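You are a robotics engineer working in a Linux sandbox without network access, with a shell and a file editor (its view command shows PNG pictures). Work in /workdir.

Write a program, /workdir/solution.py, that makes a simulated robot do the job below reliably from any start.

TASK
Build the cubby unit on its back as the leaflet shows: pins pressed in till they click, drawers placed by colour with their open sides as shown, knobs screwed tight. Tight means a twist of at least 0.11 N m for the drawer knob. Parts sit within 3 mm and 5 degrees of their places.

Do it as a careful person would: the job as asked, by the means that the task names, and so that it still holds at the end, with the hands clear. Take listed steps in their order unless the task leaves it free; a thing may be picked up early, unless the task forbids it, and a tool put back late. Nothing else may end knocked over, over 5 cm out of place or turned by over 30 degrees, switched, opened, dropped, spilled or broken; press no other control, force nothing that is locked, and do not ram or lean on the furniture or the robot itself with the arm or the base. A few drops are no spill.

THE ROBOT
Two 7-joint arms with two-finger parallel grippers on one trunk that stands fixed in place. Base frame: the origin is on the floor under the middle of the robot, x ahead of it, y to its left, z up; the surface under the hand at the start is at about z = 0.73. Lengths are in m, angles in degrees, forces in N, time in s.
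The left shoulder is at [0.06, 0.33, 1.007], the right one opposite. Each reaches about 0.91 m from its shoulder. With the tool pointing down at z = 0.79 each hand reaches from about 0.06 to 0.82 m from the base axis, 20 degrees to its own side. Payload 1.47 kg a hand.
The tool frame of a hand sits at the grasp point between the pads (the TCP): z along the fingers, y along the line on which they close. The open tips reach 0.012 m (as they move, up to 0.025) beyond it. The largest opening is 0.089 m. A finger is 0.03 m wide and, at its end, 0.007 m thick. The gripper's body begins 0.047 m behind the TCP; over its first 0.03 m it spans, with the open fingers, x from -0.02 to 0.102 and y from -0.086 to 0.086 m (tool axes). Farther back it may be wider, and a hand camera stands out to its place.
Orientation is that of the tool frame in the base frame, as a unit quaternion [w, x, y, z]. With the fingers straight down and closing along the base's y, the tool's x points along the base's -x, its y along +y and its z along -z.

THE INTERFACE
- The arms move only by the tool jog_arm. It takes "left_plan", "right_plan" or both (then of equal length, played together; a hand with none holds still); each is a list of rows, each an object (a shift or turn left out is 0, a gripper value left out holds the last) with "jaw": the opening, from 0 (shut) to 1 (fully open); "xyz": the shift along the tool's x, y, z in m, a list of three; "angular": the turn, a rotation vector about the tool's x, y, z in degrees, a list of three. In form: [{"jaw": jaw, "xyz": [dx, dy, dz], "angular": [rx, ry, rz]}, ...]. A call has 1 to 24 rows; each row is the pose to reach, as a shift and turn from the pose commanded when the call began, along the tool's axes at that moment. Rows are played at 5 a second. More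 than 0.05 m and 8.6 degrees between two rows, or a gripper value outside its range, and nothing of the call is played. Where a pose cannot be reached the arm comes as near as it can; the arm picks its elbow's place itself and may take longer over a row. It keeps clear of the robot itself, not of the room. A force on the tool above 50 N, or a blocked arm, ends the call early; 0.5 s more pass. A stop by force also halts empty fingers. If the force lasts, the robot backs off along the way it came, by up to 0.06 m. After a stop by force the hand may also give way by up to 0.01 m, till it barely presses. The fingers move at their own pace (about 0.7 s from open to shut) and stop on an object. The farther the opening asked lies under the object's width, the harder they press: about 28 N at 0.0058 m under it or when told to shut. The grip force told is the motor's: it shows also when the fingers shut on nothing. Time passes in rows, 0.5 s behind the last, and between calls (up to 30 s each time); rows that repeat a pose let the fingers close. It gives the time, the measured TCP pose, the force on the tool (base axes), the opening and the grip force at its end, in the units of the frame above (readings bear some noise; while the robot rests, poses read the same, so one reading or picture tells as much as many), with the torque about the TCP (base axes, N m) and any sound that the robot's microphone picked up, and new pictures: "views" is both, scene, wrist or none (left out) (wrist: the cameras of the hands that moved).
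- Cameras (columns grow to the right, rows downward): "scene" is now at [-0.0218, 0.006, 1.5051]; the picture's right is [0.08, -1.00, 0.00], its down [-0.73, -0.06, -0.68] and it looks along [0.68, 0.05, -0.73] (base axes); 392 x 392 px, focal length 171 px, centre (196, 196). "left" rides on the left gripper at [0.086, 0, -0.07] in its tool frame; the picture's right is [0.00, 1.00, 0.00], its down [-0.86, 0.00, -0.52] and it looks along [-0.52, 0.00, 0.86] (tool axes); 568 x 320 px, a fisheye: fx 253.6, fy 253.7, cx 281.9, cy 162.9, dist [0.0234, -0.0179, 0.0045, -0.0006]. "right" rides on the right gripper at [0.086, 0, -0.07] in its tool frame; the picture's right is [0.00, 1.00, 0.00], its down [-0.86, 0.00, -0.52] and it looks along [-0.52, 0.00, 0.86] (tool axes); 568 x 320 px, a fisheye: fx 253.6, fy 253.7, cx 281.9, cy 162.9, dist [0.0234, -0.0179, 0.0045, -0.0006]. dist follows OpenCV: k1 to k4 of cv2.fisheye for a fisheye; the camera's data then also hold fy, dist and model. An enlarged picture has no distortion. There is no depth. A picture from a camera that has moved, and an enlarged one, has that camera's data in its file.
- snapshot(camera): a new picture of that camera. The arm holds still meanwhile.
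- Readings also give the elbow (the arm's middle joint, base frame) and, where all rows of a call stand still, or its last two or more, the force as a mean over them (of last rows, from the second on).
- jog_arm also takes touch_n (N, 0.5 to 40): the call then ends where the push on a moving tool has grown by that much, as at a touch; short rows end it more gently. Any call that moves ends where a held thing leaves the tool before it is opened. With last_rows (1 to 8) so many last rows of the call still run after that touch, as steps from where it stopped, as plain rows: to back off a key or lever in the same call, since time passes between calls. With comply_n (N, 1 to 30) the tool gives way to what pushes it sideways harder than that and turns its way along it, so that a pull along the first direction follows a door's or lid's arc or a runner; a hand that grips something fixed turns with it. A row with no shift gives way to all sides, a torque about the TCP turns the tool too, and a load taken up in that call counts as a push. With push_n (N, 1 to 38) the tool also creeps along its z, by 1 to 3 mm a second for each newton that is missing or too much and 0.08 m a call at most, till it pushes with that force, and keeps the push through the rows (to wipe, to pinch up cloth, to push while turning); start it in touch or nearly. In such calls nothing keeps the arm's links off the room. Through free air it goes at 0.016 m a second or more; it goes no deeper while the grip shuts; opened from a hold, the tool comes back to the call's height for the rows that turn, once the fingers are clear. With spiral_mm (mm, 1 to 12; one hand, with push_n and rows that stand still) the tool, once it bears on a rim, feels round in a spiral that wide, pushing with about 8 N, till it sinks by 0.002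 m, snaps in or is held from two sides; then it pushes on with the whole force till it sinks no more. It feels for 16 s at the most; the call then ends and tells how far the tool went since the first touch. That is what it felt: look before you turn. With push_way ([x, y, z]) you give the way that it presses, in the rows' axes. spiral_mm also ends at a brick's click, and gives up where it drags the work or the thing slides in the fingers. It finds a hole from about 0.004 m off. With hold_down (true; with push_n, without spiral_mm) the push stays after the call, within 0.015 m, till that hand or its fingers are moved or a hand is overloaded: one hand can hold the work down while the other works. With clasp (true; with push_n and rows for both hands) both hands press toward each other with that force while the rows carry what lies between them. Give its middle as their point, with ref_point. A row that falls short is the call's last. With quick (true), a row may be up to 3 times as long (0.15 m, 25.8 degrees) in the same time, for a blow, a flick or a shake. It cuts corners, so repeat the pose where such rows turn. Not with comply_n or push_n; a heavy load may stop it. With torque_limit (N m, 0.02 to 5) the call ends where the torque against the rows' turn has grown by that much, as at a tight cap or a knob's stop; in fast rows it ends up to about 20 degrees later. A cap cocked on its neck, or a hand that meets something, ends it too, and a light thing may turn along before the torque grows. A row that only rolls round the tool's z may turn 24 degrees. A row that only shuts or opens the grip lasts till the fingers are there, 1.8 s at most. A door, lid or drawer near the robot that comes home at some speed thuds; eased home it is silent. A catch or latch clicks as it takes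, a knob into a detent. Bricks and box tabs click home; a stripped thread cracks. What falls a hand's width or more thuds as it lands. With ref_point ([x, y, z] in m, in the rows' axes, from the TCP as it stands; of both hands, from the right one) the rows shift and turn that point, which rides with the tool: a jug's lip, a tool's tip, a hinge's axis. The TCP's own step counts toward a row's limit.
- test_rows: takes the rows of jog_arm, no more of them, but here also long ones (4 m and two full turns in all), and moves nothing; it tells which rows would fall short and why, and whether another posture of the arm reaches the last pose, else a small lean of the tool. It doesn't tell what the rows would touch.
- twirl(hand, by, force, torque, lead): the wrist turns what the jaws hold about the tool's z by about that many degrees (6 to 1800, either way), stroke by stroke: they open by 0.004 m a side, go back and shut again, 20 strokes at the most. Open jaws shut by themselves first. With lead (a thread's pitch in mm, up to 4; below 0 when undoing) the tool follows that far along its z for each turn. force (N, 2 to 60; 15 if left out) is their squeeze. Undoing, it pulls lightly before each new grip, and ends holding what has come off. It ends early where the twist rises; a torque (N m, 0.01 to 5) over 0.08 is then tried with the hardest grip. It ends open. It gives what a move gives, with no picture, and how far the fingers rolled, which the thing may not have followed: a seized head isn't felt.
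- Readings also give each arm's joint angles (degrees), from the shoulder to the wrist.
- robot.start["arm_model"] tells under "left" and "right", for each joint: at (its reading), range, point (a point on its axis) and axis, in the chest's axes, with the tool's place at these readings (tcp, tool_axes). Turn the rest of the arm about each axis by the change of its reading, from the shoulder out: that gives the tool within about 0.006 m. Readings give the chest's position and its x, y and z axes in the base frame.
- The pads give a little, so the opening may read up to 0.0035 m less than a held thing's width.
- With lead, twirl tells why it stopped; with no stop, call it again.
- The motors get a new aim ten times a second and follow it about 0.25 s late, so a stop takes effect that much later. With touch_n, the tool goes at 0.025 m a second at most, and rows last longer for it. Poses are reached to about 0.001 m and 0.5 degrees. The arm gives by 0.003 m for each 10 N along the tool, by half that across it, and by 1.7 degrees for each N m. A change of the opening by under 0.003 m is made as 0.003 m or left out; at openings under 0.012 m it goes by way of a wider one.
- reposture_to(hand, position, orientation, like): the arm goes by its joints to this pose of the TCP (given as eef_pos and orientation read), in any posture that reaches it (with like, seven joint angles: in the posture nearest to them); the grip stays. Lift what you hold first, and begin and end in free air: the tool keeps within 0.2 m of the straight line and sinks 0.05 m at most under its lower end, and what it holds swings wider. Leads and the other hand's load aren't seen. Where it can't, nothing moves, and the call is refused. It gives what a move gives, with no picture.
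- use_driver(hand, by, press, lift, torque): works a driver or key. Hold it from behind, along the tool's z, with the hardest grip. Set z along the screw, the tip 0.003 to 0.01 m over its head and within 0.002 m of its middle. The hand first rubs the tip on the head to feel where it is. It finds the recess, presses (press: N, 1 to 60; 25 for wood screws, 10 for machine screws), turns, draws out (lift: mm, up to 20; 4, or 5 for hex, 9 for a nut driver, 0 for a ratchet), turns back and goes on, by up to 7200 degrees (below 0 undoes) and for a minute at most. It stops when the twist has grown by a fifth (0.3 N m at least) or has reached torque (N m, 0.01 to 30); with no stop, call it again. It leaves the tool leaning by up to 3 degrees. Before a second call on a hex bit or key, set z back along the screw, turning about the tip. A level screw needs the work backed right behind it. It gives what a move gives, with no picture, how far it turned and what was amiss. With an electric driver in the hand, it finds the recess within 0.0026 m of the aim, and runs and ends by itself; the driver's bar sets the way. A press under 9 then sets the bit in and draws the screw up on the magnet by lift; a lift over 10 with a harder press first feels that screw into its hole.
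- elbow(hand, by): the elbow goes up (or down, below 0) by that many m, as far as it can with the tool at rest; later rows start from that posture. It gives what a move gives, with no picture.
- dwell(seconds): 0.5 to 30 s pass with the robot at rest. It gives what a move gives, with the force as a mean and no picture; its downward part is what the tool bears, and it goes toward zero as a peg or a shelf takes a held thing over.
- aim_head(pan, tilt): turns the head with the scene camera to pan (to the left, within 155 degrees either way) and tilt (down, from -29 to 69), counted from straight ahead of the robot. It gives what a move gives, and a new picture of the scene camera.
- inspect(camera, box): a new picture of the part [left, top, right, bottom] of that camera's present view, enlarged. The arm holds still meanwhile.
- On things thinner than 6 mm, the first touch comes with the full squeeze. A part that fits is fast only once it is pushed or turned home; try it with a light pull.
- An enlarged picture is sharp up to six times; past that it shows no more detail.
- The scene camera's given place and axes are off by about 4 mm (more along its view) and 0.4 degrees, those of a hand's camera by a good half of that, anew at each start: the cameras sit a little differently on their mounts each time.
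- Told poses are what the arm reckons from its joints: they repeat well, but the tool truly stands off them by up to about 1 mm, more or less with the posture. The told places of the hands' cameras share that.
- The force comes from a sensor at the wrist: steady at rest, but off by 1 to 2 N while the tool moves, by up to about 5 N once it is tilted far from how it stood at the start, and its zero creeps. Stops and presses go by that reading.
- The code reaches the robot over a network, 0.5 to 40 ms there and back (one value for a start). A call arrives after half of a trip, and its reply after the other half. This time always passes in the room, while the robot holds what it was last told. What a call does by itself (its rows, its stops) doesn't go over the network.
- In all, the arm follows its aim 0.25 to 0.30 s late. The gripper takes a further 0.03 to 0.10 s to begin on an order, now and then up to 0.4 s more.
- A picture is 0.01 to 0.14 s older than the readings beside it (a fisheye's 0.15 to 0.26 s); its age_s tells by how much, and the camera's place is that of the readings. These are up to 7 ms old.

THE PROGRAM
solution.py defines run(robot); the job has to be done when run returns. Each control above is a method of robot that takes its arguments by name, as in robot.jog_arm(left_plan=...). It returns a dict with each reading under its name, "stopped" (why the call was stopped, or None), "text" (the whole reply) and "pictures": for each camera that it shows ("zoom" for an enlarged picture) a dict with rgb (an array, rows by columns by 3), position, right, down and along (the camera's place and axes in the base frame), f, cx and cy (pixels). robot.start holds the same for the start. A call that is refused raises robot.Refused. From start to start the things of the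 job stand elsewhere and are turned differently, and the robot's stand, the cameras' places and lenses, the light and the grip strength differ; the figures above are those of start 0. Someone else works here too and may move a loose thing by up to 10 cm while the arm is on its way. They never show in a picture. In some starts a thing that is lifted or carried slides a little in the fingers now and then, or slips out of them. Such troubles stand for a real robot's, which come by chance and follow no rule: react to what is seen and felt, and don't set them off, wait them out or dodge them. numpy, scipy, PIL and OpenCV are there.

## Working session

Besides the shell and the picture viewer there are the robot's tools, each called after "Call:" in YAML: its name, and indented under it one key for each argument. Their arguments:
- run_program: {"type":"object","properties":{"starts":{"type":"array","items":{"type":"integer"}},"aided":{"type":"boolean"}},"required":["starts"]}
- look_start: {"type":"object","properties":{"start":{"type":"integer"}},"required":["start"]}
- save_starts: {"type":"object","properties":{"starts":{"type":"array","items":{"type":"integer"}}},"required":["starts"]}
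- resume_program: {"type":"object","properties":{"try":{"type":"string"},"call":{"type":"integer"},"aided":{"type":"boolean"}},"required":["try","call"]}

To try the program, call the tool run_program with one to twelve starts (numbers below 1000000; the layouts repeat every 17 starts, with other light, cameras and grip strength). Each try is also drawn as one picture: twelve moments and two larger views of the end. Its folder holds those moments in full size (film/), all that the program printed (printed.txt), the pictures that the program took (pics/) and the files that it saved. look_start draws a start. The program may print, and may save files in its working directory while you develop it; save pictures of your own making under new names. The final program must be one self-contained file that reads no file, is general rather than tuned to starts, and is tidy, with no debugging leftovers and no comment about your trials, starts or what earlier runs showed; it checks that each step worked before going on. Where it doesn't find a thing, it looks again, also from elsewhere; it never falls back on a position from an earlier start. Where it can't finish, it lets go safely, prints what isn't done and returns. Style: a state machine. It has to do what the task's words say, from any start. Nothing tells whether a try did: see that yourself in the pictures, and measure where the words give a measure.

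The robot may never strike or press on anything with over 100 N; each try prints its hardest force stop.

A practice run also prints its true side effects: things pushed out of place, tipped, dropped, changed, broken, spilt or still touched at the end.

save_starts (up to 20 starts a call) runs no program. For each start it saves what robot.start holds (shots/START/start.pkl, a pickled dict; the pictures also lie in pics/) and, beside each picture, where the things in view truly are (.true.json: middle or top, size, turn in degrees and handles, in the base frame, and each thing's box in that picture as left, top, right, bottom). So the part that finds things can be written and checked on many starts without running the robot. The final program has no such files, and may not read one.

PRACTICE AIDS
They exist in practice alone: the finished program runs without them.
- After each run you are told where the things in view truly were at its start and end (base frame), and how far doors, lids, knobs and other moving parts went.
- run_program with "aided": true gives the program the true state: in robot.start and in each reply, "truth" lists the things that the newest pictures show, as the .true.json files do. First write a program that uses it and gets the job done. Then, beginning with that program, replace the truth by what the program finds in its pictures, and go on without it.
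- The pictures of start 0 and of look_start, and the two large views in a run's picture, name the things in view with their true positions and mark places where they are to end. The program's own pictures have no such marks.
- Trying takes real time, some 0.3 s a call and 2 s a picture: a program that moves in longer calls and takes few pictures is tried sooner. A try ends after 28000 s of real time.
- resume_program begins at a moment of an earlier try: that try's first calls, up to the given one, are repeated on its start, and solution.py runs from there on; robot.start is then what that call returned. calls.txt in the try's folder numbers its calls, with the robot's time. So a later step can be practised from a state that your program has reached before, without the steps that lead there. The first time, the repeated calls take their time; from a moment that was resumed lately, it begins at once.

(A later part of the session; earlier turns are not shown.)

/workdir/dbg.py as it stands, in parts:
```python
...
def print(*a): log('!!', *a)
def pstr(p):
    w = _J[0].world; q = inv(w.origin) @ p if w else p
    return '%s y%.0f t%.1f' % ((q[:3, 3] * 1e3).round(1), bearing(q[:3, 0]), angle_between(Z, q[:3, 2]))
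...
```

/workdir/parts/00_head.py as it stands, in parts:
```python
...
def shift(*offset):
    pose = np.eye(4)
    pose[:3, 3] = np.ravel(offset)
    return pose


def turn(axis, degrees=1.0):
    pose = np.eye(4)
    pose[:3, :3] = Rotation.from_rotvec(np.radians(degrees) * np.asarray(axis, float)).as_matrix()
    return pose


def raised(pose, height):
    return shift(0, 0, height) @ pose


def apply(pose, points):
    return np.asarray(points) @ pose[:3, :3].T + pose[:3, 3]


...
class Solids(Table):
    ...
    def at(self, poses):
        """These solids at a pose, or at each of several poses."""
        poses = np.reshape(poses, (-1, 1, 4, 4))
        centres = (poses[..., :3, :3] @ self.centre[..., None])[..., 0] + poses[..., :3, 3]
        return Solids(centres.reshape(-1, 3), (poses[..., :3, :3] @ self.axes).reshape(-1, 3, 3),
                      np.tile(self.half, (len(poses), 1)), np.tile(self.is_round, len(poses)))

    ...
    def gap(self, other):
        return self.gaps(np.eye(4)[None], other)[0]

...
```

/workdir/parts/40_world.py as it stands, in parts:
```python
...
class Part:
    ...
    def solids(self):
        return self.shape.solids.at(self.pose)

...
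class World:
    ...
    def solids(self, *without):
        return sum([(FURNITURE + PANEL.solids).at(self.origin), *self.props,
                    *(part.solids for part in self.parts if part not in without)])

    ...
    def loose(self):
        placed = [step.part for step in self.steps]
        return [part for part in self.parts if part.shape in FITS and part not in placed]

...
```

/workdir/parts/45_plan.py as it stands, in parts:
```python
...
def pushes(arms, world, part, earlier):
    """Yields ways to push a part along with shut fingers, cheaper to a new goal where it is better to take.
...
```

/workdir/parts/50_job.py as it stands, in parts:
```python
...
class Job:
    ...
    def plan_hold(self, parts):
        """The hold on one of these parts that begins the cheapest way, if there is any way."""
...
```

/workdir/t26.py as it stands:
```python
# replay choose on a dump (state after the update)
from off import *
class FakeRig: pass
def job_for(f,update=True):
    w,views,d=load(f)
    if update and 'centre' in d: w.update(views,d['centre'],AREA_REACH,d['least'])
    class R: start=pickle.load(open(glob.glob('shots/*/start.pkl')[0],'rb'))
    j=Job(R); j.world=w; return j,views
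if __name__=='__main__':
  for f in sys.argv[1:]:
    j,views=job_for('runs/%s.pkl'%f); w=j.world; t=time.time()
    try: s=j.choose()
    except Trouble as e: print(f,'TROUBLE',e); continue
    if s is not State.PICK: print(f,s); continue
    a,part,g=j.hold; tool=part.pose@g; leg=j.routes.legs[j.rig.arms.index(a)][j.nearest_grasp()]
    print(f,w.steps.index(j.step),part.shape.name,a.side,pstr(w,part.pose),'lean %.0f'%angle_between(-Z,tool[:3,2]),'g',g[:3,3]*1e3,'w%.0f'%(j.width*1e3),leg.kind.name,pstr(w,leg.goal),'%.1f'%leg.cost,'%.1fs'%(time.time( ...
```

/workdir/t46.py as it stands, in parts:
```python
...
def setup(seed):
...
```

View /workdir/tmp/a.png

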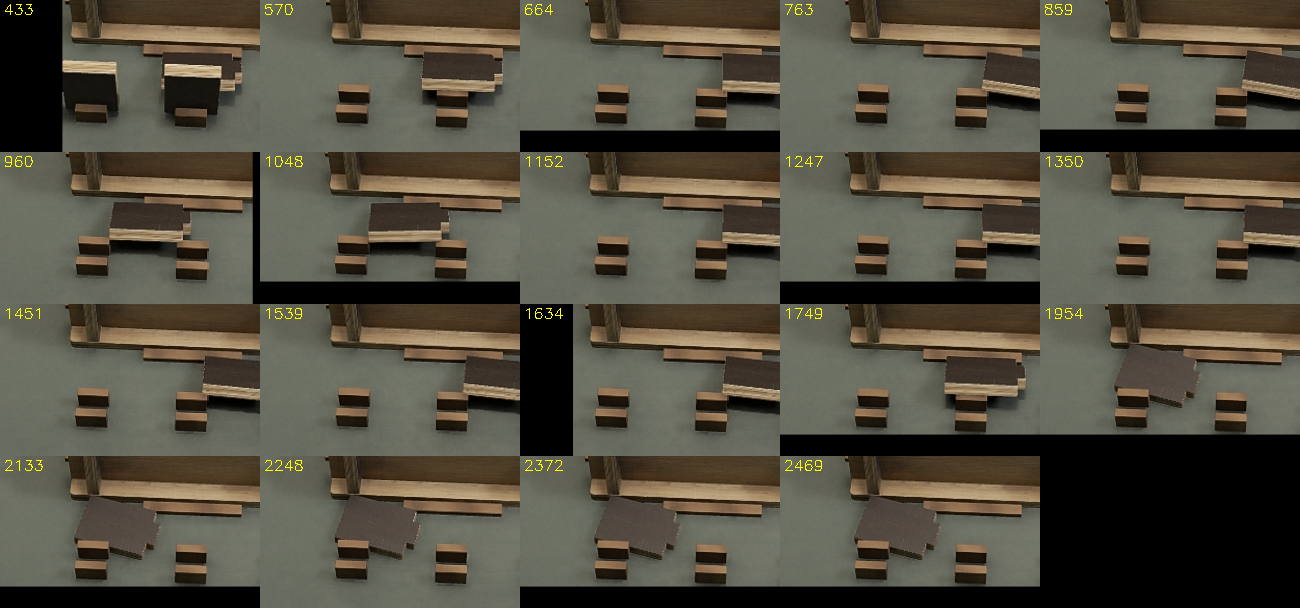

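```bash
cd /workdir && ls parts && wc -l parts/*.py && cat build.sh && grep -n "def prods" -A90 parts/*.py | head -220
```

```text
00_head.py
10_shapes.py
20_rig.py
30_vision.py
35_eyes.py
40_world.py
45_plan.py
50_job.py
   194 parts/00_head.py
   197 parts/10_shapes.py
   224 parts/20_rig.py
   443 parts/30_vision.py
    34 parts/35_eyes.py
   253 parts/40_world.py
   176 parts/45_plan.py
   647 parts/50_job.py
  2168 total
#!/bin/sh
# build.sh final | build.sh STOP_AT
cd /workdir; cat parts/*.py > solution.py
if [ "$1" != final ]; then cat dbg.py >> solution.py; echo "STOP_AT = ${1:-100}" >> solution.py; fi
python3 -c "import solution"
parts/45_plan.py:46:def prods():
parts/45_plan.py-47-    """Poses of the shut hand from which it may push along x through the origin, with its lowest point at that level."""
parts/45_plan.py-48-    attitudes = [turn(lean, degrees) @ turn(Z, roll) @ FINGERS_DOWN @ shift(0, 0, -tip_length(0))
parts/45_plan.py-49-                 for lean, degrees in [(Z, 0), *itertools.product((X, -X, Y, -Y), (18, 36))]
parts/45_plan.py-50-                 for roll in range(0, 360, 90)]
parts/45_plan.py-51-    return np.array([shift(-back, aside, -fingers(0).at(pose).bottom()) @ pose for pose in attitudes
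parts/45_plan.py-52-                     for back in (0.012, 0.022, 0.05) for aside in (0, -0.008, 0.008)])
parts/45_plan.py-53-
parts/45_plan.py-54-
parts/45_plan.py-55-def pushes(arms, world, part, earlier):
parts/45_plan.py-56-    """Yields ways to push a part along with shut fingers, cheaper to a new goal where it is better to take.
parts/45_plan.py-57-
parts/45_plan.py-58-    They go by the part's axes or by the unit's. Only its body needs a free way, as a pin's shaft swings aside.
parts/45_plan.py-59-    """
parts/45_plan.py-60-    shape, solids, hand = part.shape, world.solids(part), HAND + fingers(0)
parts/45_plan.py-61-    lifted, heights = raised(part.pose, 0.002)[None], (part.solids.bottom() + 0.003, part.middle[2])
parts/45_plan.py-62-    snug = min(shape.solids.gaps(lifted, solids)[0], 0) - 0.002
parts/45_plan.py-63-    headings = bearing(part.pose[:3, shape.size.argmax()]), bearing(world.origin[:3, 0])
parts/45_plan.py-64-    for heading, degrees, distance in itertools.product(headings, range(0, 360, 45), (0.03, 0.06, 0.1)):
parts/45_plan.py-65-        along = turn(Z, heading + degrees)
parts/45_plan.py-66-        way = along[:3, 0]
parts/45_plan.py-67-        goal = part.middle + distance * way
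parts/45_plan.py-68-        x, y, _ = apply(inv(world.origin), goal)
parts/45_plan.py-69-        off_table = way @ (part.middle - world.origin[:3, 3]) > 0 and (x < -0.19 or abs(y) > 0.46)
parts/45_plan.py-70-        body_room, room = (some.gaps(lifted, solids, distance * way)[0] for some in (shape.body, shape.solids))
parts/45_plan.py-71-        if off_table or body_room < snug:
parts/45_plan.py-72-            continue
parts/45_plan.py-73-        rear = part.middle - way / (2 * abs(way @ part.pose[:3, :3]) / shape.size).max()
parts/45_plan.py-74-        starts = np.concatenate([shift(*rear[:2], height) @ along @ prods() for height in heights])
parts/45_plan.py-75-        sweeps = (distance - 0.008 + (rear - starts[:, :3, 3]) @ way)[:, None] * way
parts/45_plan.py-76-        ends = np.array([shift(sweep) @ start for sweep, start in zip(sweeps, starts)])
parts/45_plan.py-77-        gaps = np.minimum(hand.gaps(starts, solids + part.solids, -STANDOFF * starts[:, :3, 2]),
parts/45_plan.py-78-                          hand.gaps(starts, solids, sweeps))
parts/45_plan.py-79-        purchase = np.minimum(-0.004 - fingers(0).gaps(starts, shape.body.at(part.pose), sweeps), 0.012)
parts/45_plan.py-80-        costs = np.array([np.maximum(arm.approach(starts), arm.approach(ends)) for arm in arms])
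parts/45_plan.py-81-        costs += crowding(gaps) + crowding(purchase) + 10 * (room < snug)
parts/45_plan.py-82-        a, k = np.unravel_index((costs + 100 * starts[:, 2, 3]).argmin(), costs.shape)
parts/45_plan.py-83-        if costs[a, k] < np.inf:
parts/45_plan.py-84-            after = strains(arms, shape, [shift(distance * way) @ part.pose], solids) + grasps_of(shape).cost
parts/45_plan.py-85-            repeats = sum(norm(push.goal - goal) < 0.015 for push in earlier)
parts/45_plan.py-86-            yield Push(costs[a, k] + min(after.min(), LAST_RESORT) - 40 * distance + LAST_RESORT * repeats,
parts/45_plan.py-87-                       arms[a], part, starts[k], ends[k], goal)
parts/45_plan.py-88-
parts/45_plan.py-89-
parts/45_plan.py-90-class Routes:
parts/45_plan.py-91-    """For each arm and grasp, the cheapest next leg of a held part's way to the place of a step.
parts/45_plan.py-92-
parts/45_plan.py-93-    A leg goes to the place itself, to a free spot on the mat for a new grasp, or to the other hand.
parts/45_plan.py-94-    A part that the step does not take, or not while others lie on the unit, is just to be set aside.
parts/45_plan.py-95-    """
parts/45_plan.py-96-
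parts/45_plan.py-97-    def __init__(self, arms, world, step, part):
parts/45_plan.py-98-        self.arms, self.world, self.part, self.shape = arms, world, part, part.shape
parts/45_plan.py-99-        self.grasps, self.solids = grasps_of(part.shape), world.solids(part)
parts/45_plan.py-100-        self.legs = [[Leg(np.inf, None, None, None)] * len(self.grasps.cost) for _ in arms]
parts/45_plan.py-101-        self.unfit = np.where(self.grasps.cost < MAKESHIFT, 0, np.inf)
parts/45_plan.py-102-        self.is_wanted = bool(step) and part.shape is step.shape and not step.part and set(world.strays()) <= {part}
parts/45_plan.py-103-        if self.is_wanted:
parts/45_plan.py-104-            rises, goals = zip(*((rise, raised(step.target @ symmetry, rise))
parts/45_plan.py-105-                                 for symmetry in self.shape.symmetry for rise in step.fit.rises))
parts/45_plan.py-106-            costs = strains(arms, self.shape, goals, self.solids, LET_GO, step.fit.lean)
parts/45_plan.py-107-            self.offer(State.FIT, goals, costs + 60 * np.array(rises)[:, None] + self.unfit)
parts/45_plan.py-108-
parts/45_plan.py-109-    def costs(self):
parts/45_plan.py-110-        return np.array([[leg.cost for leg in legs] for legs in self.legs])
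parts/45_plan.py-111-
parts/45_plan.py-112-    def offer(self, kind, goals, costs):
parts/45_plan.py-113-        """Takes over those goals that are cheaper than what is known; costs are by arm, goal and grasp."""
parts/45_plan.py-114-        for a, n in zip(*np.nonzero(costs.min(1) < self.costs())):
parts/45_plan.py-115-            self.legs[a][n] = Leg(costs[a, :, n].min(), kind, goals[costs[a, :, n].argmin()], None)
parts/45_plan.py-116-
parts/45_plan.py-117-    def rests(self):
parts/45_plan.py-118-        """Poses in which the part may be set down: upright, or lying if it is not upright now; a pin as it stands.
parts/45_plan.py-119-
parts/45_plan.py-120-        A round part that stands on its head is let go just over the mat, as the fingers then reach past it.
parts/45_plan.py-121-        """
parts/45_plan.py-122-        upright, on_head = self.part.pose[2, 2] > 0.85, self.part.pose[2, 2] < -0.85 and self.shape.is_round
parts/45_plan.py-123-        attitudes = [np.eye(4)] if self.shape is not PIN else [turn(X, 180)] * int(on_head)
parts/45_plan.py-124-        if self.shape is PIN or not upright:
parts/45_plan.py-125-            attitudes += ([turn(Y, 83) @ spin for spin in self.shape.symmetry[:6 if on_head else 1]]
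parts/45_plan.py-126-                          if self.shape.is_round
parts/45_plan.py-127-                          else [turn(X, 90), turn(X, -90)] if self.shape.size[1] == BOARD
parts/45_plan.py-128-                          else [turn(Y, 90) @ turn(Z, degrees) for degrees in (0, 90, 180, 270)])
parts/45_plan.py-129-        poses = [spot @ turn(Z, degrees) @ attitude @ shift(-self.shape.middle)
parts/45_plan.py-130-                 for spot in self.world.free_spots(self.part) for attitude in attitudes
parts/45_plan.py-131-                 for degrees in range(0, 360, 45 if attitude[2, 2] < 1 else 30)]
parts/45_plan.py-132-        level = self.world.origin[2, 3] + MAT_LEVEL + 0.008 * on_head
parts/45_plan.py-133-        poses = np.array([raised(pose, level - self.shape.solids.at(pose).bottom()) for pose in poses])
parts/45_plan.py-134-        return poses[self.shape.solids.gaps(poses, self.solids[len(GROUND):]) > 0.006] if len(poses) else poses
parts/45_plan.py-135-
parts/45_plan.py-136-    def allow_rests(self):
```

```bash
cd /workdir && sed -n 1,45p parts/45_plan.py && sed -n 136,176p parts/45_plan.py && cat t46.py && grep -n "def choose" -A75 parts/50_job.py
```

```text
# ---------------------------------------------------------------- planning

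SPREAD, LET_GO = 0.014, 0.007
DIRECT_ENOUGH, LAST_RESORT = 9, 50
Grasps = namedtuple('Grasps', 'tool width cost')
Leg = namedtuple('Leg', 'cost kind goal grasp')
Push = namedtuple('Push', 'cost arm part start end goal')


@cache
def grasps_of(shape):
    """The ways to hold a shape: the tool's poses in its frame, the widths and what each costs."""
    rows = []
    for grip in shape.grips:
        axes = [spin[:3, :3] @ grip.axis for spin in shape.symmetry] if shape.is_round else [grip.axis, -grip.axis]
        tools = np.array([frame(grip.point, axis, X if axis[2] else -Z) @ turn(Y, tilt)
                          @ shift(aside, 0, grip.bite - tip_length(grip.width))
                          for axis in axes for tilt in range(0, 360, 15) for aside in (0, -0.01, 0.01)])
        clear = (HAND + fingers(grip.width + 0.004)).gaps(tools, shape.solids) > 0.0015
        rows += [(tool, grip.width, grip.cost + 1.5 * (k % 3 > 0)) for k, tool in enumerate(tools) if clear[k]]
    return Grasps(*map(np.array, zip(*rows)))


def crowding(gaps):
    return np.where(gaps < 0.0005, np.inf, 2.5 * (1 - gaps / 0.012) ** 2)


def strains(arms, shape, poses, solids, spread=SPREAD, lean=62):
    """What it costs to take or to leave a part: by arm, by pose of the part and by grasp."""
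    grasps = grasps_of(shape)
    tools = np.array(poses)[:, None] @ grasps.tool
    costs = np.array([arm.approach(tools) for arm in arms])
    costs[:, angle_between(-Z, tools[..., :3, 2]) > lean] = np.inf
    for width in set(grasps.width):
        hand = HAND + fingers(width, width + spread)
        which = np.isfinite(costs).any(0) & (grasps.width == width)
        gaps = hand.gaps(tools[which], solids, -STANDOFF * tools[which][:, :3, 2])
        gaps[gaps > 0] = np.minimum(gaps[gaps > 0], hand.gaps(tools[which][gaps > 0], solids, 0.1 * Z))
        costs[:, which] += crowding(gaps)
    return costs


@cache
    def allow_rests(self):
        """Adds legs to free spots; one that leaves a pin on its head or has no known way on is the last resort."""
        rests = self.rests()
        if len(rests):
            costs = strains(self.arms, self.shape, rests, self.solids)
            for _ in range(3):
                rest_of_way = np.minimum(self.costs()[:, None], LAST_RESORT) * self.is_wanted
                onward = (costs + self.grasps.cost + rest_of_way).min((0, 2))
                onward = np.maximum(onward, LAST_RESORT * (rests[:, 2, 2] < -0.85))
                self.offer(State.SET_DOWN, rests, costs + onward[:, None] + 6)

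    def allow_handover(self, wanted):
        """Adds handovers in the air for the grasps that cost least by wanted."""
        poses = np.array([shift(0.45, 0, 1.08) @ turn(Z, a) @ turn(Y, b) @ turn(Z, c) @ shift(-self.shape.middle)
                          for a in range(0, 360, 30) for b in range(0, 181, 30) for c in range(0, 360, 30)])
        onward, (tools, widths, _) = self.costs() + self.grasps.cost, self.grasps

        def efforts(arm, which):
            hands = poses[:, None] @ tools[which]
            return np.where(arm.outward * arm.wrist(hands)[..., 1] > 0.12, arm.effort(hands), np.inf)

        for a, (giver, taker) in enumerate(itertools.permutations(self.arms)):
            takes = np.argsort(onward[1 - a])[:150]
            takes = takes[widths[takes] == widths[takes[0]]]
            hand, taking = HAND + fingers(widths[takes[0]], widths[takes[0]] + SPREAD), efforts(taker, takes)
            for n in np.argsort(wanted[a])[:min(60, np.isfinite(wanted[a]).sum())]:
                giving = (HAND + fingers(widths[n], widths[n] + LET_GO)).at(tools[n])
                gaps = hand.gaps(tools[takes], giving, -STANDOFF * tools[takes, :3, 2])
                costs = (efforts(giver, [n]) + taking) / 2 + onward[1 - a, takes] + 3 * crowding(gaps - 0.003) + 8
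                h, m = np.unravel_index(costs.argmin(), costs.shape)
                if costs[h, m] < self.legs[a][n].cost:
                    self.legs[a][n] = Leg(costs[h, m], State.HAND_OVER, poses[h], takes[m])

    def best(self, entry):
        """The cheapest total, arm and grasp, given what it costs to come to hold the part each way."""
        if (entry + self.costs()).min() > DIRECT_ENOUGH:
            self.allow_rests()
        if (entry + self.costs()).min() > 2.5 * DIRECT_ENOUGH and not self.shape.is_round:
            self.allow_handover(entry + self.unfit)
        totals = entry + self.costs()
        return totals.min(), *np.unravel_index(totals.argmin(), totals.shape)
# Monte Carlo: a part lies somewhere near the unit; does choose get it (ideal pushes)?  usage: t46.py kind seeds [in]
import os
os.environ['OMP_NUM_THREADS']='1'; os.environ['OPENBLAS_NUM_THREADS']='1'
from t26 import *
import copy, multiprocessing as mp
KIND=sys.argv[1]; INSIDE=len(sys.argv)>3
def setup(seed):
    rng=np.random.default_rng(seed)
    j,views=job_for('runs/041_start109/u119.pkl',update=False); w=j.world
    for p in w.loose():
        if p.shape is PIN: w.forget(p)
        if p.shape is DIVIDER and (inv(w.origin)@p.pose)[1,3]>.15: p.pose=w.origin@shift(-.1608,-.096,.066)@turn(Z,90)
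    upto={'pin':8,'head':8,'div':9+seed%3,'drawer':12+seed%4,'knob':16+seed%4}[KIND]
    for s in w.steps[8:upto]:
        p=next((p for p in w.loose() if p.shape is s.shape),None)
        if p is None: p=Part(s.shape,s.target,sliding(s.shape)); w.parts.append(p)
        p.pose=s.target; s.part=p; s.fast=True
    shape=w.steps[upto].shape
    loose=[p for p in w.loose() if p.shape is shape]
    for p in loose: w.parts.remove(p)
    keep=loose[1:]
    for p in keep: p.shape=copy.copy(p.shape); w.parts.append(p)
    for p in keep: FITS[p.shape]=FITS[shape]
    while True:
        x,y=(rng.uniform(-.06,.06),rng.uniform(-.1,.1)) if INSIDE else (rng.uniform(-.2,.13),rng.uniform(-.22,.22))
        att={'pin':[turn(Y,82)],'head':[turn(X,180)],'div':[turn(X,90),turn(X,-90)],'knob':[np.eye(4),turn(Y,80),turn(Y,80),turn(X,180)],
             'drawer':[turn(Y,90)@turn(Z,90*k) for k in range(4)]+[np.eye(4)]}[KIND]
        pose=w.origin@shift(x,y,0)@turn(Z,rng.uniform(0,360))@att[rng.integers(len(att))]@shift(-shape.middle)
        pose=raised(pose,w.origin[2,3]+(0 if INSIDE else MAT_LEVEL)-shape.solids.at(pose).bottom())
        if shape.solids.at(raised(pose,.0005)).gap(w.solids()[len(GROUND):])>0: break
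    pin=Part(shape,pose,anyhow(shape)/3); pin.orient([],None,may_flip=False); w.parts.append(pin); w.sort_out()
    return j,w,pin
def trial(seed):
    j,w,pin=setup(seed); pose=pin.pose
    log=[]; t=time.time()
    for k in range(16):
        try: s=j.choose()
        except Trouble as e:
            log.append('T'); j.troubles[j.step]+=1
            if pin not in w.parts: w.parts.append(pin)
            if log[-4:]==['T']*4: break
            continue
        if s is State.PICK:
            if j.hold.part is pin: log.append('OK'); break
            leg=j.routes.legs[j.rig.arms.index(j.hold.arm)][j.nearest_grasp()]
            j.hold.part.pose=leg.goal; j.step.set_down.append(j.hold.part); log.append('n:'+j.hold.part.shape.name[:3])
        elif s is State.SHOVE:
            _,arm,part,start,end=j.step.pushes[-1][:5]
            way=unit((end-start)[:3,3]); sol=w.solids(part)[len(GROUND):]; n=int(norm((end-start)[:3,3])/.001); _=0
            for i in range(n):
                hand=fingers(0).at(shift(way*.001*i)@start)
                if part.shape.body.at(part.pose).gap(hand)>0: continue
                head=part.middle+way*.001; tip=apply(part.pose,(0,0,-.048)); h0=bearing(part.middle-tip); h=bearing(head-tip) if KIND=='pin' else h0
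                for d in (0,2,-2,5,-5,9,-9):
                    q=shift(head)@turn(Z,h-h0+d)@shift(-part.middle)@part.pose
                    if part.shape.solids.at(raised(q,.0005)).gap(sol)>-.0003: part.pose=q; _+=1; break
                else: break
            part.orient([],None,may_flip=False)
            log.append('p%d'%_)
    return seed,pstr(w,pose),log,round(time.time()-t)
if __name__=='__main__':
    seeds=eval(sys.argv[2])
    with mp.Pool(int(os.cpu_count())) as P:
        R=[print(r[0],r[1]," ".join(r[2]),r[3],flush=True) or r if r[2]!=["OK"] else r for r in P.imap(trial,seeds)]
    for r in R:
        pass
    print(sum(r[2]==['OK'] for r in R),'direct;',sum(r[2][-1]=='OK' for r in R),'of',len(R), [r[0] for r in R if r[2][-1]!='OK'])
324:    def choose(self):
325-        """Takes up the first step that is not done, and plans a part's way for it."""
326-        self.step = step = next((step for step in self.world.steps if not step.done), None)
327-        if step is None:
328-            return State.REVIEW
329-        step.goes += 1
330-        if step.goes > 2 * PATIENCE:
331-            return State.FINISH
332-        if step.part and not self.world.strays():
333-            return State.FASTEN
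334-        wanted = self.world.strays() or [part for part in self.world.loose() if part.shape is step.shape]
335-        near = self.world.neighbours(wanted, 0.02 if self.troubles[step] + len(step.pushes) < 4 else 0.05)
336-        self.hold = self.plan_hold(wanted) or self.plan_hold([part for part in near if part not in step.set_down])
337-        if self.hold:
338-            return State.PICK
339-        ways = [push for part in wanted * step.stumped for push in pushes(self.rig.arms, self.world, part, step.pushes)]
340-        step.stumped |= bool(wanted)
341-        if ways:
342-            step.pushes.append(min(ways, key=lambda push: push.cost))
343-            return State.SHOVE
344-        for part in wanted:
345-            self.hint = part.middle
346-            self.world.forget(part)
347-        raise Trouble(f'there is no {step.shape.name} that a hand can take')
348-
349-    def plan_hold(self, parts):
350-        """The hold on one of these parts that begins the cheapest way, if there is any way."""
351-        arms, options = self.rig.arms, []
352-        entries = {part: strains(arms, part.shape, [part.pose], self.world.solids(part))[:, 0]
353-                   + grasps_of(part.shape).cost for part in parts}
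354-        for part in sorted(entries, key=lambda part: entries[part].min()):
355-            if entries[part].min() < np.inf and (not options or min(options)[0] > DIRECT_ENOUGH + 2):
356-                routes = Routes(arms, self.world, self.step, part)
357-                options.append((*routes.best(entries[part]), len(options), routes))
358-        if not options or min(options)[0] == np.inf:
359-            return None
360-        _, a, n, _, self.routes = min(options)
361-        self.width = self.routes.grasps.width[n]
362-        return Hold(arms[a], self.routes.part, self.routes.grasps.tool[n])
363-
364-    def shove(self):
365-        """Pushes a part that no hand can take to where there is more room."""
366-        _, arm, part, start, end, goal = self.step.pushes[-1]
367-        self.travel(arm, start @ shift(0, 0, -STANDOFF), 0, onward=[start, end])
368-        self.descend(arm, start, free=0.04)
369-        arm.feel(end, 10)
370-        arm.move(shift(0.004 * unit(start[:3, 3] - end[:3, 3])) @ arm.aim)
371-        self.withdraw(arm)
372-        return self.search_again(part, goal)
373-
374-    def pick(self):
375-        """Looks at the part from just over it, takes it and lifts it."""
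376-        (arm, part, grasp), width = self.hold, self.width
377-        tool = part.pose @ grasp
378-        release = self.routes.legs[self.rig.arms.index(arm)][self.nearest_grasp()].goal @ grasp
379-        self.travel(arm, tool @ shift(0, 0, -STANDOFF), width + SPREAD,
380-                    onward=[tool, raised(tool, 0.15), raised(release, 0.1), release])
381-        planned = part.pose
382-        if not self.world.confirm(part, self.close_look(part, arm)):
383-            raise Trouble(f'the {part.shape.name} is not where it was')
384-        if part.shape.is_round:
385-            part.pose = frame(part.pose[:3, 3], planned[:3, 1], part.pose[:3, 2])
386-        if apart(part.pose, planned) > 0.01:
387-            if self.step.goes > 4:
388-                arm.mishaps.append(tool)
389-            return State.CHOOSE
390-        tool = part.pose @ grasp
391-        arm.move(tool @ shift(0, 0, -STANDOFF + 0.02))
392-        self.descend(arm, tool, free=0.04)
393-        arm.jaws(0)
394-        self.holding, self.setbacks = self.grips(), 0
395-        if not self.holding:
396-            arm.mishaps.append(tool)
397-            raise Trouble(f'the fingers missed the {part.shape.name}')
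398-        if arm.feel(raised(arm.aim, 0.012), 8)['stopped']:
399-            self.holding = False
```

```bash
cd /workdir && ls -d runs/044* 2>/dev/null; ls | head -100; ls */044* -d
```

```text
runs/044_start120
runs/044_start121
runs/044_start122
runs/044_start123
runs/044_start124
runs/044_start125
runs/044_start126
runs/044_start127
runs/044_start128
runs/044_start129
runs/044_start130
runs/044_start131
base.py
build.sh
cand_0220.py
dbg.py
dev.py
e1.py
e2.py
e3.py
e4.py
ed.py
endm.py
ev.sh
ex.py
ex2.py
good_2150.py
inhand.py
lg.sh
log.txt
m1.py
m2.py
m3.py
m4.py
m5.py
m6.py
m7.py
mkres.py
mkres2.py
mont.py
off.py
parts
parts_015
parts_bak_1850
parts_bak_2030
parts_good_2150
parts_push
pics
runs
shots
solution.py
start0
sum1.py
t1.py
t10.py
t11.py
t12.py
t13.py
t14.py
t15.py
t16.py
t17.py
t18.py
t19.py
t2.py
t20.py
t21.py
t22.py
t23.py
t24.py
t25.py
t26.py
t27.py
t28.py
t29.py
t3.py
t30.py
t31.py
t32.py
t33.py
t34.py
t35.py
t36.py
t37.py
t38.py
t39.py
t4.py
t40.py
t41.py
t42.py
t43.py
t44.py
t45.py
t46.py
t47.py
t48.py
t49.py
t5.py
t50.py
t51.py
t52.py
t53.py
t54.py
t6.py
t7.py
t8.py
t9.py
tmp
tools.py
vis0.py
runs/044_start120
runs/044_start121
runs/044_start122
runs/044_start123
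runs/044_start124
runs/044_start125
runs/044_start126
runs/044_start127
runs/044_start128
runs/044_start129
runs/044_start130
runs/044_start131
```

```bash
cd /workdir && cat runs/044_start123/printed.txt | tail -40; ls runs/044_start123; ls runs/044_start123/pics | tail -5; sed -n 1,30p t54.py
```

```text
FIT: the right hand was stopped: stopped in row 7 (right hand): the held thing left the tool; the commanded pose is now the measured one
CHOOSE: there is no divider that a hand can take
CHOOSE: there is no divider that a hand can take
PICK: the fingers missed the divider
SHOVE: the fingers met something on their way
CHOOSE: there is no divider that a hand can take
CHOOSE: there is no divider that a hand can take
CHOOSE: there is no divider that a hand can take
CHOOSE: there is no divider that a hand can take
Not done: divider, green drawer, blue drawer, yellow drawer, red drawer, knob, knob, knob, knob.
calls.txt
film
film.png
pics
printed.txt
solution.py
990_zoom.png
993_zoom.json
993_zoom.png
996_zoom.json
996_zoom.png
import sys; sys.argv=['x','head']
from t46 import *
j,w,pin=setup(0); pin.pose=w.origin@shift(-.105,-.065,-.012)@turn(X,180); pin.orient([],None,may_flip=False)
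for k in range(5):
    j.choose(); a,part,g=j.hold; leg=j.routes.legs[j.rig.arms.index(a)][j.nearest_grasp()]
    print(part.shape.name,pstr(w,part.pose),'w',j.width,'lean %.0f'%angle_between(-Z,(part.pose@g)[:3,2]),leg.kind.name,pstr(w,leg.goal),'%.1f'%leg.cost,flush=True)
    if leg.kind is State.FIT or part is pin and leg.goal[2,2]>-.9: break
    part.pose=raised(leg.goal,w.origin[2,3]+MAT_LEVEL-part.shape.solids.at(leg.goal).bottom()); part.orient([],None,may_flip=False)
```

```bash
cd /workdir && sed -n 1,253p parts/40_world.py
```

```text
# ---------------------------------------------------------------- what is where

# How a part goes in: the heights over its place at which it first meets the unit, at which it is surely
# on its way and from which it may be let go, the force that counts as a touch, and the hand's greatest lean.
Fit = namedtuple('Fit', 'entry engaged rises force lean')
FITS = {SIDE: Fit(0.008, 0.0055, (0,), 12, 50), SHELF: Fit(0.07, 0.012, (0,), 12, 50),
        DIVIDER: Fit(0.078, 0.0055, (0,), 10, 50), PIN: Fit(0.036, 0.026, (0.014,), 7, 62),
        KNOB: Fit(0.009, 0.0078, (0,), 4, 1),
        **{shape: Fit(0.07, 0.03, (0.002, 0.008, 0.014, 0.022), 8, 35) for shape in DRAWERS.values()}}
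UNIT_SLACK = np.array([0.004, 0.004, 0.00003, 0.01, 0.01, 0.5])
VIEW_SLACK = np.array([0.004, 0.004, 0.002, 0.3, 0.3, 0.5])
CELLS = [(-0.032, -0.2 / 3), (0.032, -0.2 / 3), (0.032, 0), (0.032, 0.2 / 3)]
MAT = Solids.of((-0.23, 0.138, -0.45, 0.45, -0.1, MAT_LEVEL))
GROUND = MAT + Solids.of((-0.6, 0.6, -0.9, 0.9, -0.1, TABLE_LEVEL))
FURNITURE = GROUND + Solids.of((-0.099, 0.099, -0.05, 0.05, MAT_LEVEL, -0.002),
                               (-0.04, 0.04, -0.136, 0.136, MAT_LEVEL, -0.002))


class Part:
    """A thing that was found, with its pose and the ways in which that pose may be off."""

    def __init__(self, shape, pose, slack):
        self.shape, self.pose, self.slack = shape, pose, slack
        self.lead, self.votes = 0, np.zeros(4)

    @property
    def solids(self):
        return self.shape.solids.at(self.pose)

    @property
    def middle(self):
        return apply(self.pose, self.shape.middle)

    def orient(self, views, solids, may_flip=True):
        """Settles what the outline leaves open: which end is up, a drawer's open side, or a round part's spin.

        What earlier pictures told counts half.
        """
        for flip in self.shape.flips if may_flip else ():
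            poses = self.pose, refine(self.shape, self.pose @ flip, views, solids, self.slack / 3)
            kept, flipped = (likeness(self.shape.clues, pose[None], views, solids + self.shape.solids.at(pose),
                                      trust=0.4 * (not self.shape.is_round))[0] for pose in poses)
            self.lead = kept - flipped + self.lead / 2
            if self.lead < (-0.08 if self.shape.is_round else -0.15):
                self.pose, self.lead = poses[1], -self.lead
        if self.shape.is_round:
            tilted = abs(self.pose[2, 2]) < 0.999
            self.pose = frame(self.pose[:3, 3], np.cross(Z, self.pose[:3, 2]) if tilted else Y, self.pose[:3, 2])
        elif self.shape in DRAWERS.values():
            turned = [self.pose @ turn(Z, 90 * k) for k in range(4)]
            votes = np.array([openness(pose, views, solids) for pose in turned])
            if votes.any():
                votes += [4 * match(self.shape, pose, views, solids) for pose in turned] + self.votes / 2
                self.pose, self.votes = turned[votes.argmax()], np.roll(votes - votes.max(), -votes.argmax())


class Step:
    """One place on the unit, or on the part of an earlier step, and the part that has been put there."""

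    def __init__(self, shape, place, on=None):
        self.shape, self.fit, self.place, self.on = shape, FITS[shape], place, on
        self.part, self.goes, self.pushes, self.set_down = None, 0, [], []
        self.tried = self.fast = self.stumped = False

    @property
    def target(self):
        if self.on is None or self.on.part is None:
            return self.place
        seats = apply(self.on.part.pose, self.on.shape.seats)
        return shift(*seats[norm(seats - self.place[:3, 3], axis=1).argmin(), :2], self.place[2, 3])

    def rise(self, part):
        """How high a part stands over this place; infinite if it is not lined up with it."""
        offset = inv(self.target) @ part.pose
        skew = (angle_between(offset[:3, 2], Z) / 2 if self.shape.is_round
                else min(norm(rotvec(offset @ symmetry)) for symmetry in self.shape.symmetry))
        lined_up = part.shape is self.shape and norm(offset[:2, 3]) < (0.007 if self.fast else 0.0035) and skew < 4.5
        return abs(offset[2, 3]) if lined_up else np.inf

    @property
    def done(self):
        return self.part is not None and self.fast and self.rise(self.part) < 0.0028


def leaflet_steps(origin, colours):
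    """The leaflet's steps in their order, for a back panel at this pose and these colours of the cells."""
    def place(x, y, z, degrees=0):
        return origin @ shift(x, y, z) @ turn(Z, degrees)

    sides = [Step(SIDE, place(0, y, HEIGHT)) for y in (-0.1, 0.1)]
    shelves = {x: Step(SHELF, place(x, 0, HEIGHT, 90)) for x in (0.064, 0, -0.064)}
    pins = [Step(PIN, place(x, y, HEIGHT + 0.012), shelves[x]) for x in (0.064, -0.064) for y in (0.1, -0.1)]
    dividers = [Step(DIVIDER, place(x, y / 3, HEIGHT)) for x, y in ((0.032, -0.1), (0.032, 0.1), (-0.032, -0.1))]
    drawers = [Step(DRAWERS[colour], place(*cell, 0.08, -90)) for colour, cell in zip(colours, CELLS)]
    knobs = [Step(KNOB, place(*cell, 0.08 + KNOB_LENGTH), on) for cell, on in zip(CELLS, drawers)]
    return [*sides, *shelves.values(), *pins, *dividers, *drawers, *knobs]


class World:
    """What is known of the table: the unit's frame, the fixtures, the parts and the steps."""

    def __init__(self, origin):
        self.origin, self.props = origin, []
        self.colours, self.parts, self.steps = [], [], []

    def levels(self, point):
        """The heights on which a thing may rest that has its middle at this point."""
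        local = apply(inv(self.origin), point)
        if (abs(local) < PANEL.size / 2)[:2].all():
            return self.origin[2, 3] + np.array([-TENON, 0, HEIGHT])
        off_mat = (abs(local - MAT.centre) - MAT.half)[0, :2].max()
        return self.origin[2, 3] + np.array([TABLE_LEVEL, MAT_LEVEL])[[off_mat > -0.006, off_mat < 0.006]]

    def solids(self, *without):
        return sum([(FURNITURE + PANEL.solids).at(self.origin), *self.props,
                    *(part.solids for part in self.parts if part not in without)])

    def obstacles(self, *without):
        """The solids, and while things are missing, the layer over the table in which they may be."""
        unknown = [Solids.of((-0.3, 0.3, -0.6, 0.6, 0, 0.085)).at(self.origin)] * bool(self.missing())
        return sum([self.solids(*without), *unknown])

    def settled(self):
        return [step.part for step in self.steps if step.done]

    def loose(self):
        placed = [step.part for step in self.steps]
        return [part for part in self.parts if part.shape in FITS and part not in placed]

    def strays(self):
        """The loose parts that lie over the back panel."""
        panel = PANEL.solids.at(self.origin)
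        return [part for part in self.loose() if part.solids.gaps(np.eye(4)[None], panel, -0.2 * Z)[0] < -0.002]

    def neighbours(self, parts, reach):
        """The other loose parts that are so close to these."""
        return [other for other in self.loose() if other not in parts
                and any(other.solids.gaps(np.eye(4)[None], part.solids, horizon=reach)[0] < reach for part in parts)]

    def free_spots(self, part, count=3):
        """Spots on the mat with room for a part, the handiest first."""
        grid = np.array([self.origin @ shift(x, y, MAT_LEVEL) for x in np.arange(-0.18, 0.1, 0.02)
                         for y in np.arange(-0.4, 0.41, 0.02)])
        radius = max(part.shape.size) / 2 if max(part.shape.size) < 0.1 else 0.05
        room = Solids.rod(radius, 0.05, 0.2).gaps(grid, self.solids(part)[len(GROUND):], -0.048 * Z, horizon=0.05)
        order = np.argsort(norm(grid[:, :2, 3] - (0.45, 0), axis=1) - 6 * room)
        spots = []
        for spot in grid[order][room[order] > 0.008]:
            if len(spots) < count and all(apart(spot, other) > 0.12 for other in spots):
                spots.append(spot)
        return spots

    def missing(self):
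        """The shapes of which fewer are known than there must be."""
        wanted = Counter([PIN_BLOCK, *(step.shape for step in self.steps)])
        return wanted - Counter(part.shape for part in self.parts)

    def forget(self, part):
        self.parts = [other for other in self.parts if other is not part]
        self.sort_out()

    def sort_out(self):
        """Finds which part stands in the place of each step."""
        for step in self.steps:
            step.part = next((part for part in self.parts if step.rise(part) < step.fit.engaged), None)

    def add_racks(self):
        """Each board that stands on the mat is flanked by the two blocks of its rack."""
        for part in self.parts:
            if part.shape.size[1] == BOARD and part.pose[2, 2] > 0.99:
                foot = part.solids.bottom() - part.pose[2, 3]
                self.props.append(Solids.of(*((-0.015, 0.015, side * 0.0065, side * 0.0185, foot, foot + 0.02)
                                              for side in (-1, 1))).at(part.pose))

    def confirm(self, part, views, axes=None, least=0.3):
        """Corrects a part's pose as far as the pictures call for it; false if they do not show it there."""
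        solids, may_flip = self.solids(part), part not in self.settled()
        for flip in (np.eye(4), *part.shape.flips * may_flip):
            pose, score = locate(part.shape, part.pose @ flip, views, solids, part.slack, axes)
            if score >= least:
                part.pose = pose
                part.orient(views, solids, may_flip)
                return True
        return False

    def align(self, views):
        """Takes the unit to stand where the first picture shows it, and brings the other pictures in line."""
        placed = self.settled()
        boards = [(PANEL, np.eye(4))] + [(part.shape, inv(self.origin) @ part.pose) for part in placed
                                         if not part.shape.is_round]
        whole = Shape('unit', PANEL.size, sum(shape.body.at(pose) for shape, pose in boards),
                      sum(shape.marks.at(pose) for shape, pose in boards))
        others = sum([GROUND.at(self.origin), *(part.solids for part in self.parts if part not in placed)])
        motion = locate(whole, self.origin, views[:1], others, UNIT_SLACK)[0] @ inv(self.origin)
        self.origin = motion @ self.origin
        for step in self.steps:
            step.place = motion @ step.place
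        for part in placed:
            part.pose = motion @ part.pose
        for view in views[1:]:
            seen = locate(whole, self.origin, [view], others, VIEW_SLACK)[0]
            view.move(self.origin @ inv(seen))

    def update(self, views, centre, reach, least):
        """Checks the parts round a point against the pictures, and finds those that are missing.

        Parts that are fast in their places are doubted only once no missing one may hide them.
        """
        settled, doubt = self.settled(), 0 if self.missing() else 0.27
        for part in [part for part in self.parts if norm((part.middle - centre)[:2]) < reach]:
            stays = part in settled and match(part.shape, part.pose, views, self.solids(part), trust=0.65) >= doubt
            if not stays and not self.confirm(part, views):
                self.forget(part)
        known, low = len(self.parts), np.array([*centre[:2] - reach, self.origin[2, 3] + TABLE_LEVEL])
        rough = list(guesses(self.missing(), views, self.solids(), low, low + [2 * reach, 2 * reach, 0.17]))
        for is_round in (False, True):
            for step in self.steps:
                if step.tried and step.part is None and step.shape.is_round == is_round:
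                    self.consider(Part(step.shape, step.target, sliding(step.shape) / 3), views,
                                  least * (0.8 if is_round else 1.2))
            solids = self.solids()
            found = [(merit, Part(shape, exact, slack)) for shape, pose in rough
                     if shape.is_round == is_round
                     and self.overlap(shape, pose, self.parts) < (0.007 if is_round else 0.01)
                     and match(shape, pose, views, solids) > 0.6 * least
                     for merit, exact, slack in settle(shape, pose, views, solids, self.levels)]
            for _, part in sorted(found, key=lambda guess: -guess[0]):
                self.consider(part, views, least)
        for part in self.parts[known:]:
            part.orient(views, self.solids(part))
        self.sort_out()
        if settled and not doubt and not self.missing():
            self.update(views, centre, reach, least)

    def overlap(self, shape, pose, parts=()):
        """How deep a shape would lie in the ground, in the leaflet's stand, in the back panel or in these parts."""
        bodies = sum([PANEL.body.at(self.origin), self.props[0], *(part.shape.body.at(part.pose) for part in parts)])
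        return -min(shape.body.at(pose).gap(bodies), shape.solids.at(pose).gap(GROUND.at(self.origin)))

    def consider(self, part, views, least):
        """Takes a guess for a missing part if it rests on something, shows well and has room.

        One that shows very well may rest on a part that it hides, and overlap those that have given way to it.
        """
        shape, pose, solids = part.shape, part.pose, self.solids()
        if shape in self.missing() and self.overlap(shape, pose) < 0.005:
            score = match(shape, pose, views, solids)
            if (score > least + 0.15 * (part.solids.gap(solids) > 0.004)
                    and sum(view.shows(part.middle) for view in views) > 1
                    and self.overlap(shape, pose, self.parts) < np.interp(score, [0.4, 0.5], [0.004, 0.009])):
                self.parts.append(part)
```

```bash
cd /workdir && cat > t55.py <<'EOF'
import sys; sys.argv=['x','div']
from t46 import *
import t46
def mk(y0,yaw,tilt):
    j,w,d=setup(2)
    pose=w.origin@shift(-.118,y0,0.05)@turn(Y,tilt)@turn(Z,yaw)@turn(X,90)@shift(-d.shape.middle)
    sol=w.solids(d)
    while d.shape.solids.at(pose).gap(sol)>0.0003: pose=raised(pose,-.0003)
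    d.pose=pose
    return j,w,d
if __name__=='__main__':
    j,w,d=mk(0,90,10)
    print(d.shape.size,[ (np.round(apply(inv(w.origin),p.centre),3).tolist()) for p in w.props])
    print([ (p.shape.name,pstr(w,p.pose)) for p in w.loose()])
    for y0,yaw in [(0,90),(0,0),(-.04,60),(.04,120)]:
        j,w,d=mk(y0,yaw,10)
        t=time.time(); print(y0,yaw,pstr(w,d.pose),'hold',j.plan_hold([d]) is not None) if setattr(j,'step',next(s for s in w.steps if not s.done)) is None else 0
        for p in sorted(pushes(j.rig.arms,w,d,[]),key=lambda p:p.cost)[:6]:
            print('   %.1f'%p.cost,np.round(apply(inv(w.origin),p.goal)*1000))
        print(round(time.time()-t))
EOF
timeout 250 python3 t55.py
```

```text
[0.1 0.  0.1] [[[0.321, 0.054, 0.07]], [[0.103, 0.299, -0.002], [0.078, 0.299, -0.002]], [[0.043, 0.299, -0.002], [0.018, 0.299, -0.002]], [[-0.018, 0.299, -0.002], [-0.043, 0.299, -0.002]], [[-0.138, 0.269, -0.002], [-0.163, 0.269, -0.002]], [[-0.078, 0.269, -0.002], [-0.103, 0.269, -0.002]], [[-0.148, 0.094, -0.002], [-0.173, 0.094, -0.002]], [[-0.148, -0.001, -0.002], [-0.173, -0.001, -0.002]], [[-0.148, -0.096, -0.002], [-0.173, -0.096, -0.002]]]
[('yellow drawer', '[ -11.5 -306.3   67.9] y-95 t0.0'), ('green drawer', '[ -11.5 -216.3   68. ] y-82 t0.0'), ('knob', '[ -66.8 -154.1   10. ] y-0 t0.0'), ('knob', '[ -96.3 -308.1    9.9] y-0 t0.0'), ('knob', '[ -75.1 -237.2    9.9] y-0 t0.0'), ('knob', '[ -74.4 -408.1    9.9] y-0 t0.0'), ('blue drawer', '[  95.9 -199.4   67.9] y82 t0.0'), ('red drawer', '[ 114.7 -327.    67.9] y19 t0.0'), ('divider', '[-83.5   0.    6.1] y90 t100.0')]
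0 90 [-83.5   0.    6.1] y90 t100.0 hold True
   0.3 [-118.   60.   12.]
   0.3 [-118.  -60.   12.]
   0.3 [-118.   60.   12.]
   0.3 [-118.  -60.   12.]
   1.2 [-118.  -30.   12.]
   1.2 [-118.  -30.   12.]
14
0 0 [-118.   -35.    10.1] y0 t90.0 hold False
   6.7 [-118.  100.   10.]
   6.7 [-118.  100.   10.]
   47.7 [-118. -100.   10.]
   47.7 [-118. -100.   10.]
   48.9 [-118.  -60.   10.]
   48.9 [-118.  -60.   10.]
6
-0.04 60 [-88.2 -57.5   8.1] y60 t98.6 hold True
   -0.3 [-118.   60.   13.]
   0.5 [-143.   57.   13.]
   1.2 [-133.   18.   13.]
   1.4 [-118.   20.   13.]
   1.4 [-148.  -92.   13.]
   1.4 [-118.  -70.   13.]
15
0.04 120 [-88.2  57.5   8.1] y120 t98.6 hold True
   -0.3 [-118.  -60.   13.]
   0.5 [-143.  -57.   13.]
   1.2 [-133.  -18.   13.]
   1.2 [-148.   92.   13.]
   1.3 [-118.  -20.   13.]
   1.4 [-118.   70.   13.]
15
```

```bash
cd /workdir && ls runs/044_start123/pics | awk -F_ '{print $1}' | sort -n | uniq | tail -60 | tr '\n' ' '; ls runs/044_start123/pics/*scene.png | tail -12; ls runs/044_start123/film
```

```text
2266 2269 2272 2275 2278 2281 2284 2289 2293 2296 2299 2302 2306 2309 2312 2317 2322 2325 2328 2331 2334 2337 2340 2345 2348 2353 2356 2359 2363 2366 2369 2372 2376 2379 2384 2387 2391 2394 2397 2400 2403 2406 2409 2412 2416 2421 2424 2427 2431 2434 2439 2442 2447 2450 2453 2456 2460 2463 2466 2469 runs/044_start123/pics/000_scene.png
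00_0s.png
01_73s.png
02_180s.png
03_356s.png
04_673s.png
05_929s.png
06_1149s.png
07_1575s.png
08_2161s.png
09_2659s.png
10_3104s.png
11_3479s.png
```

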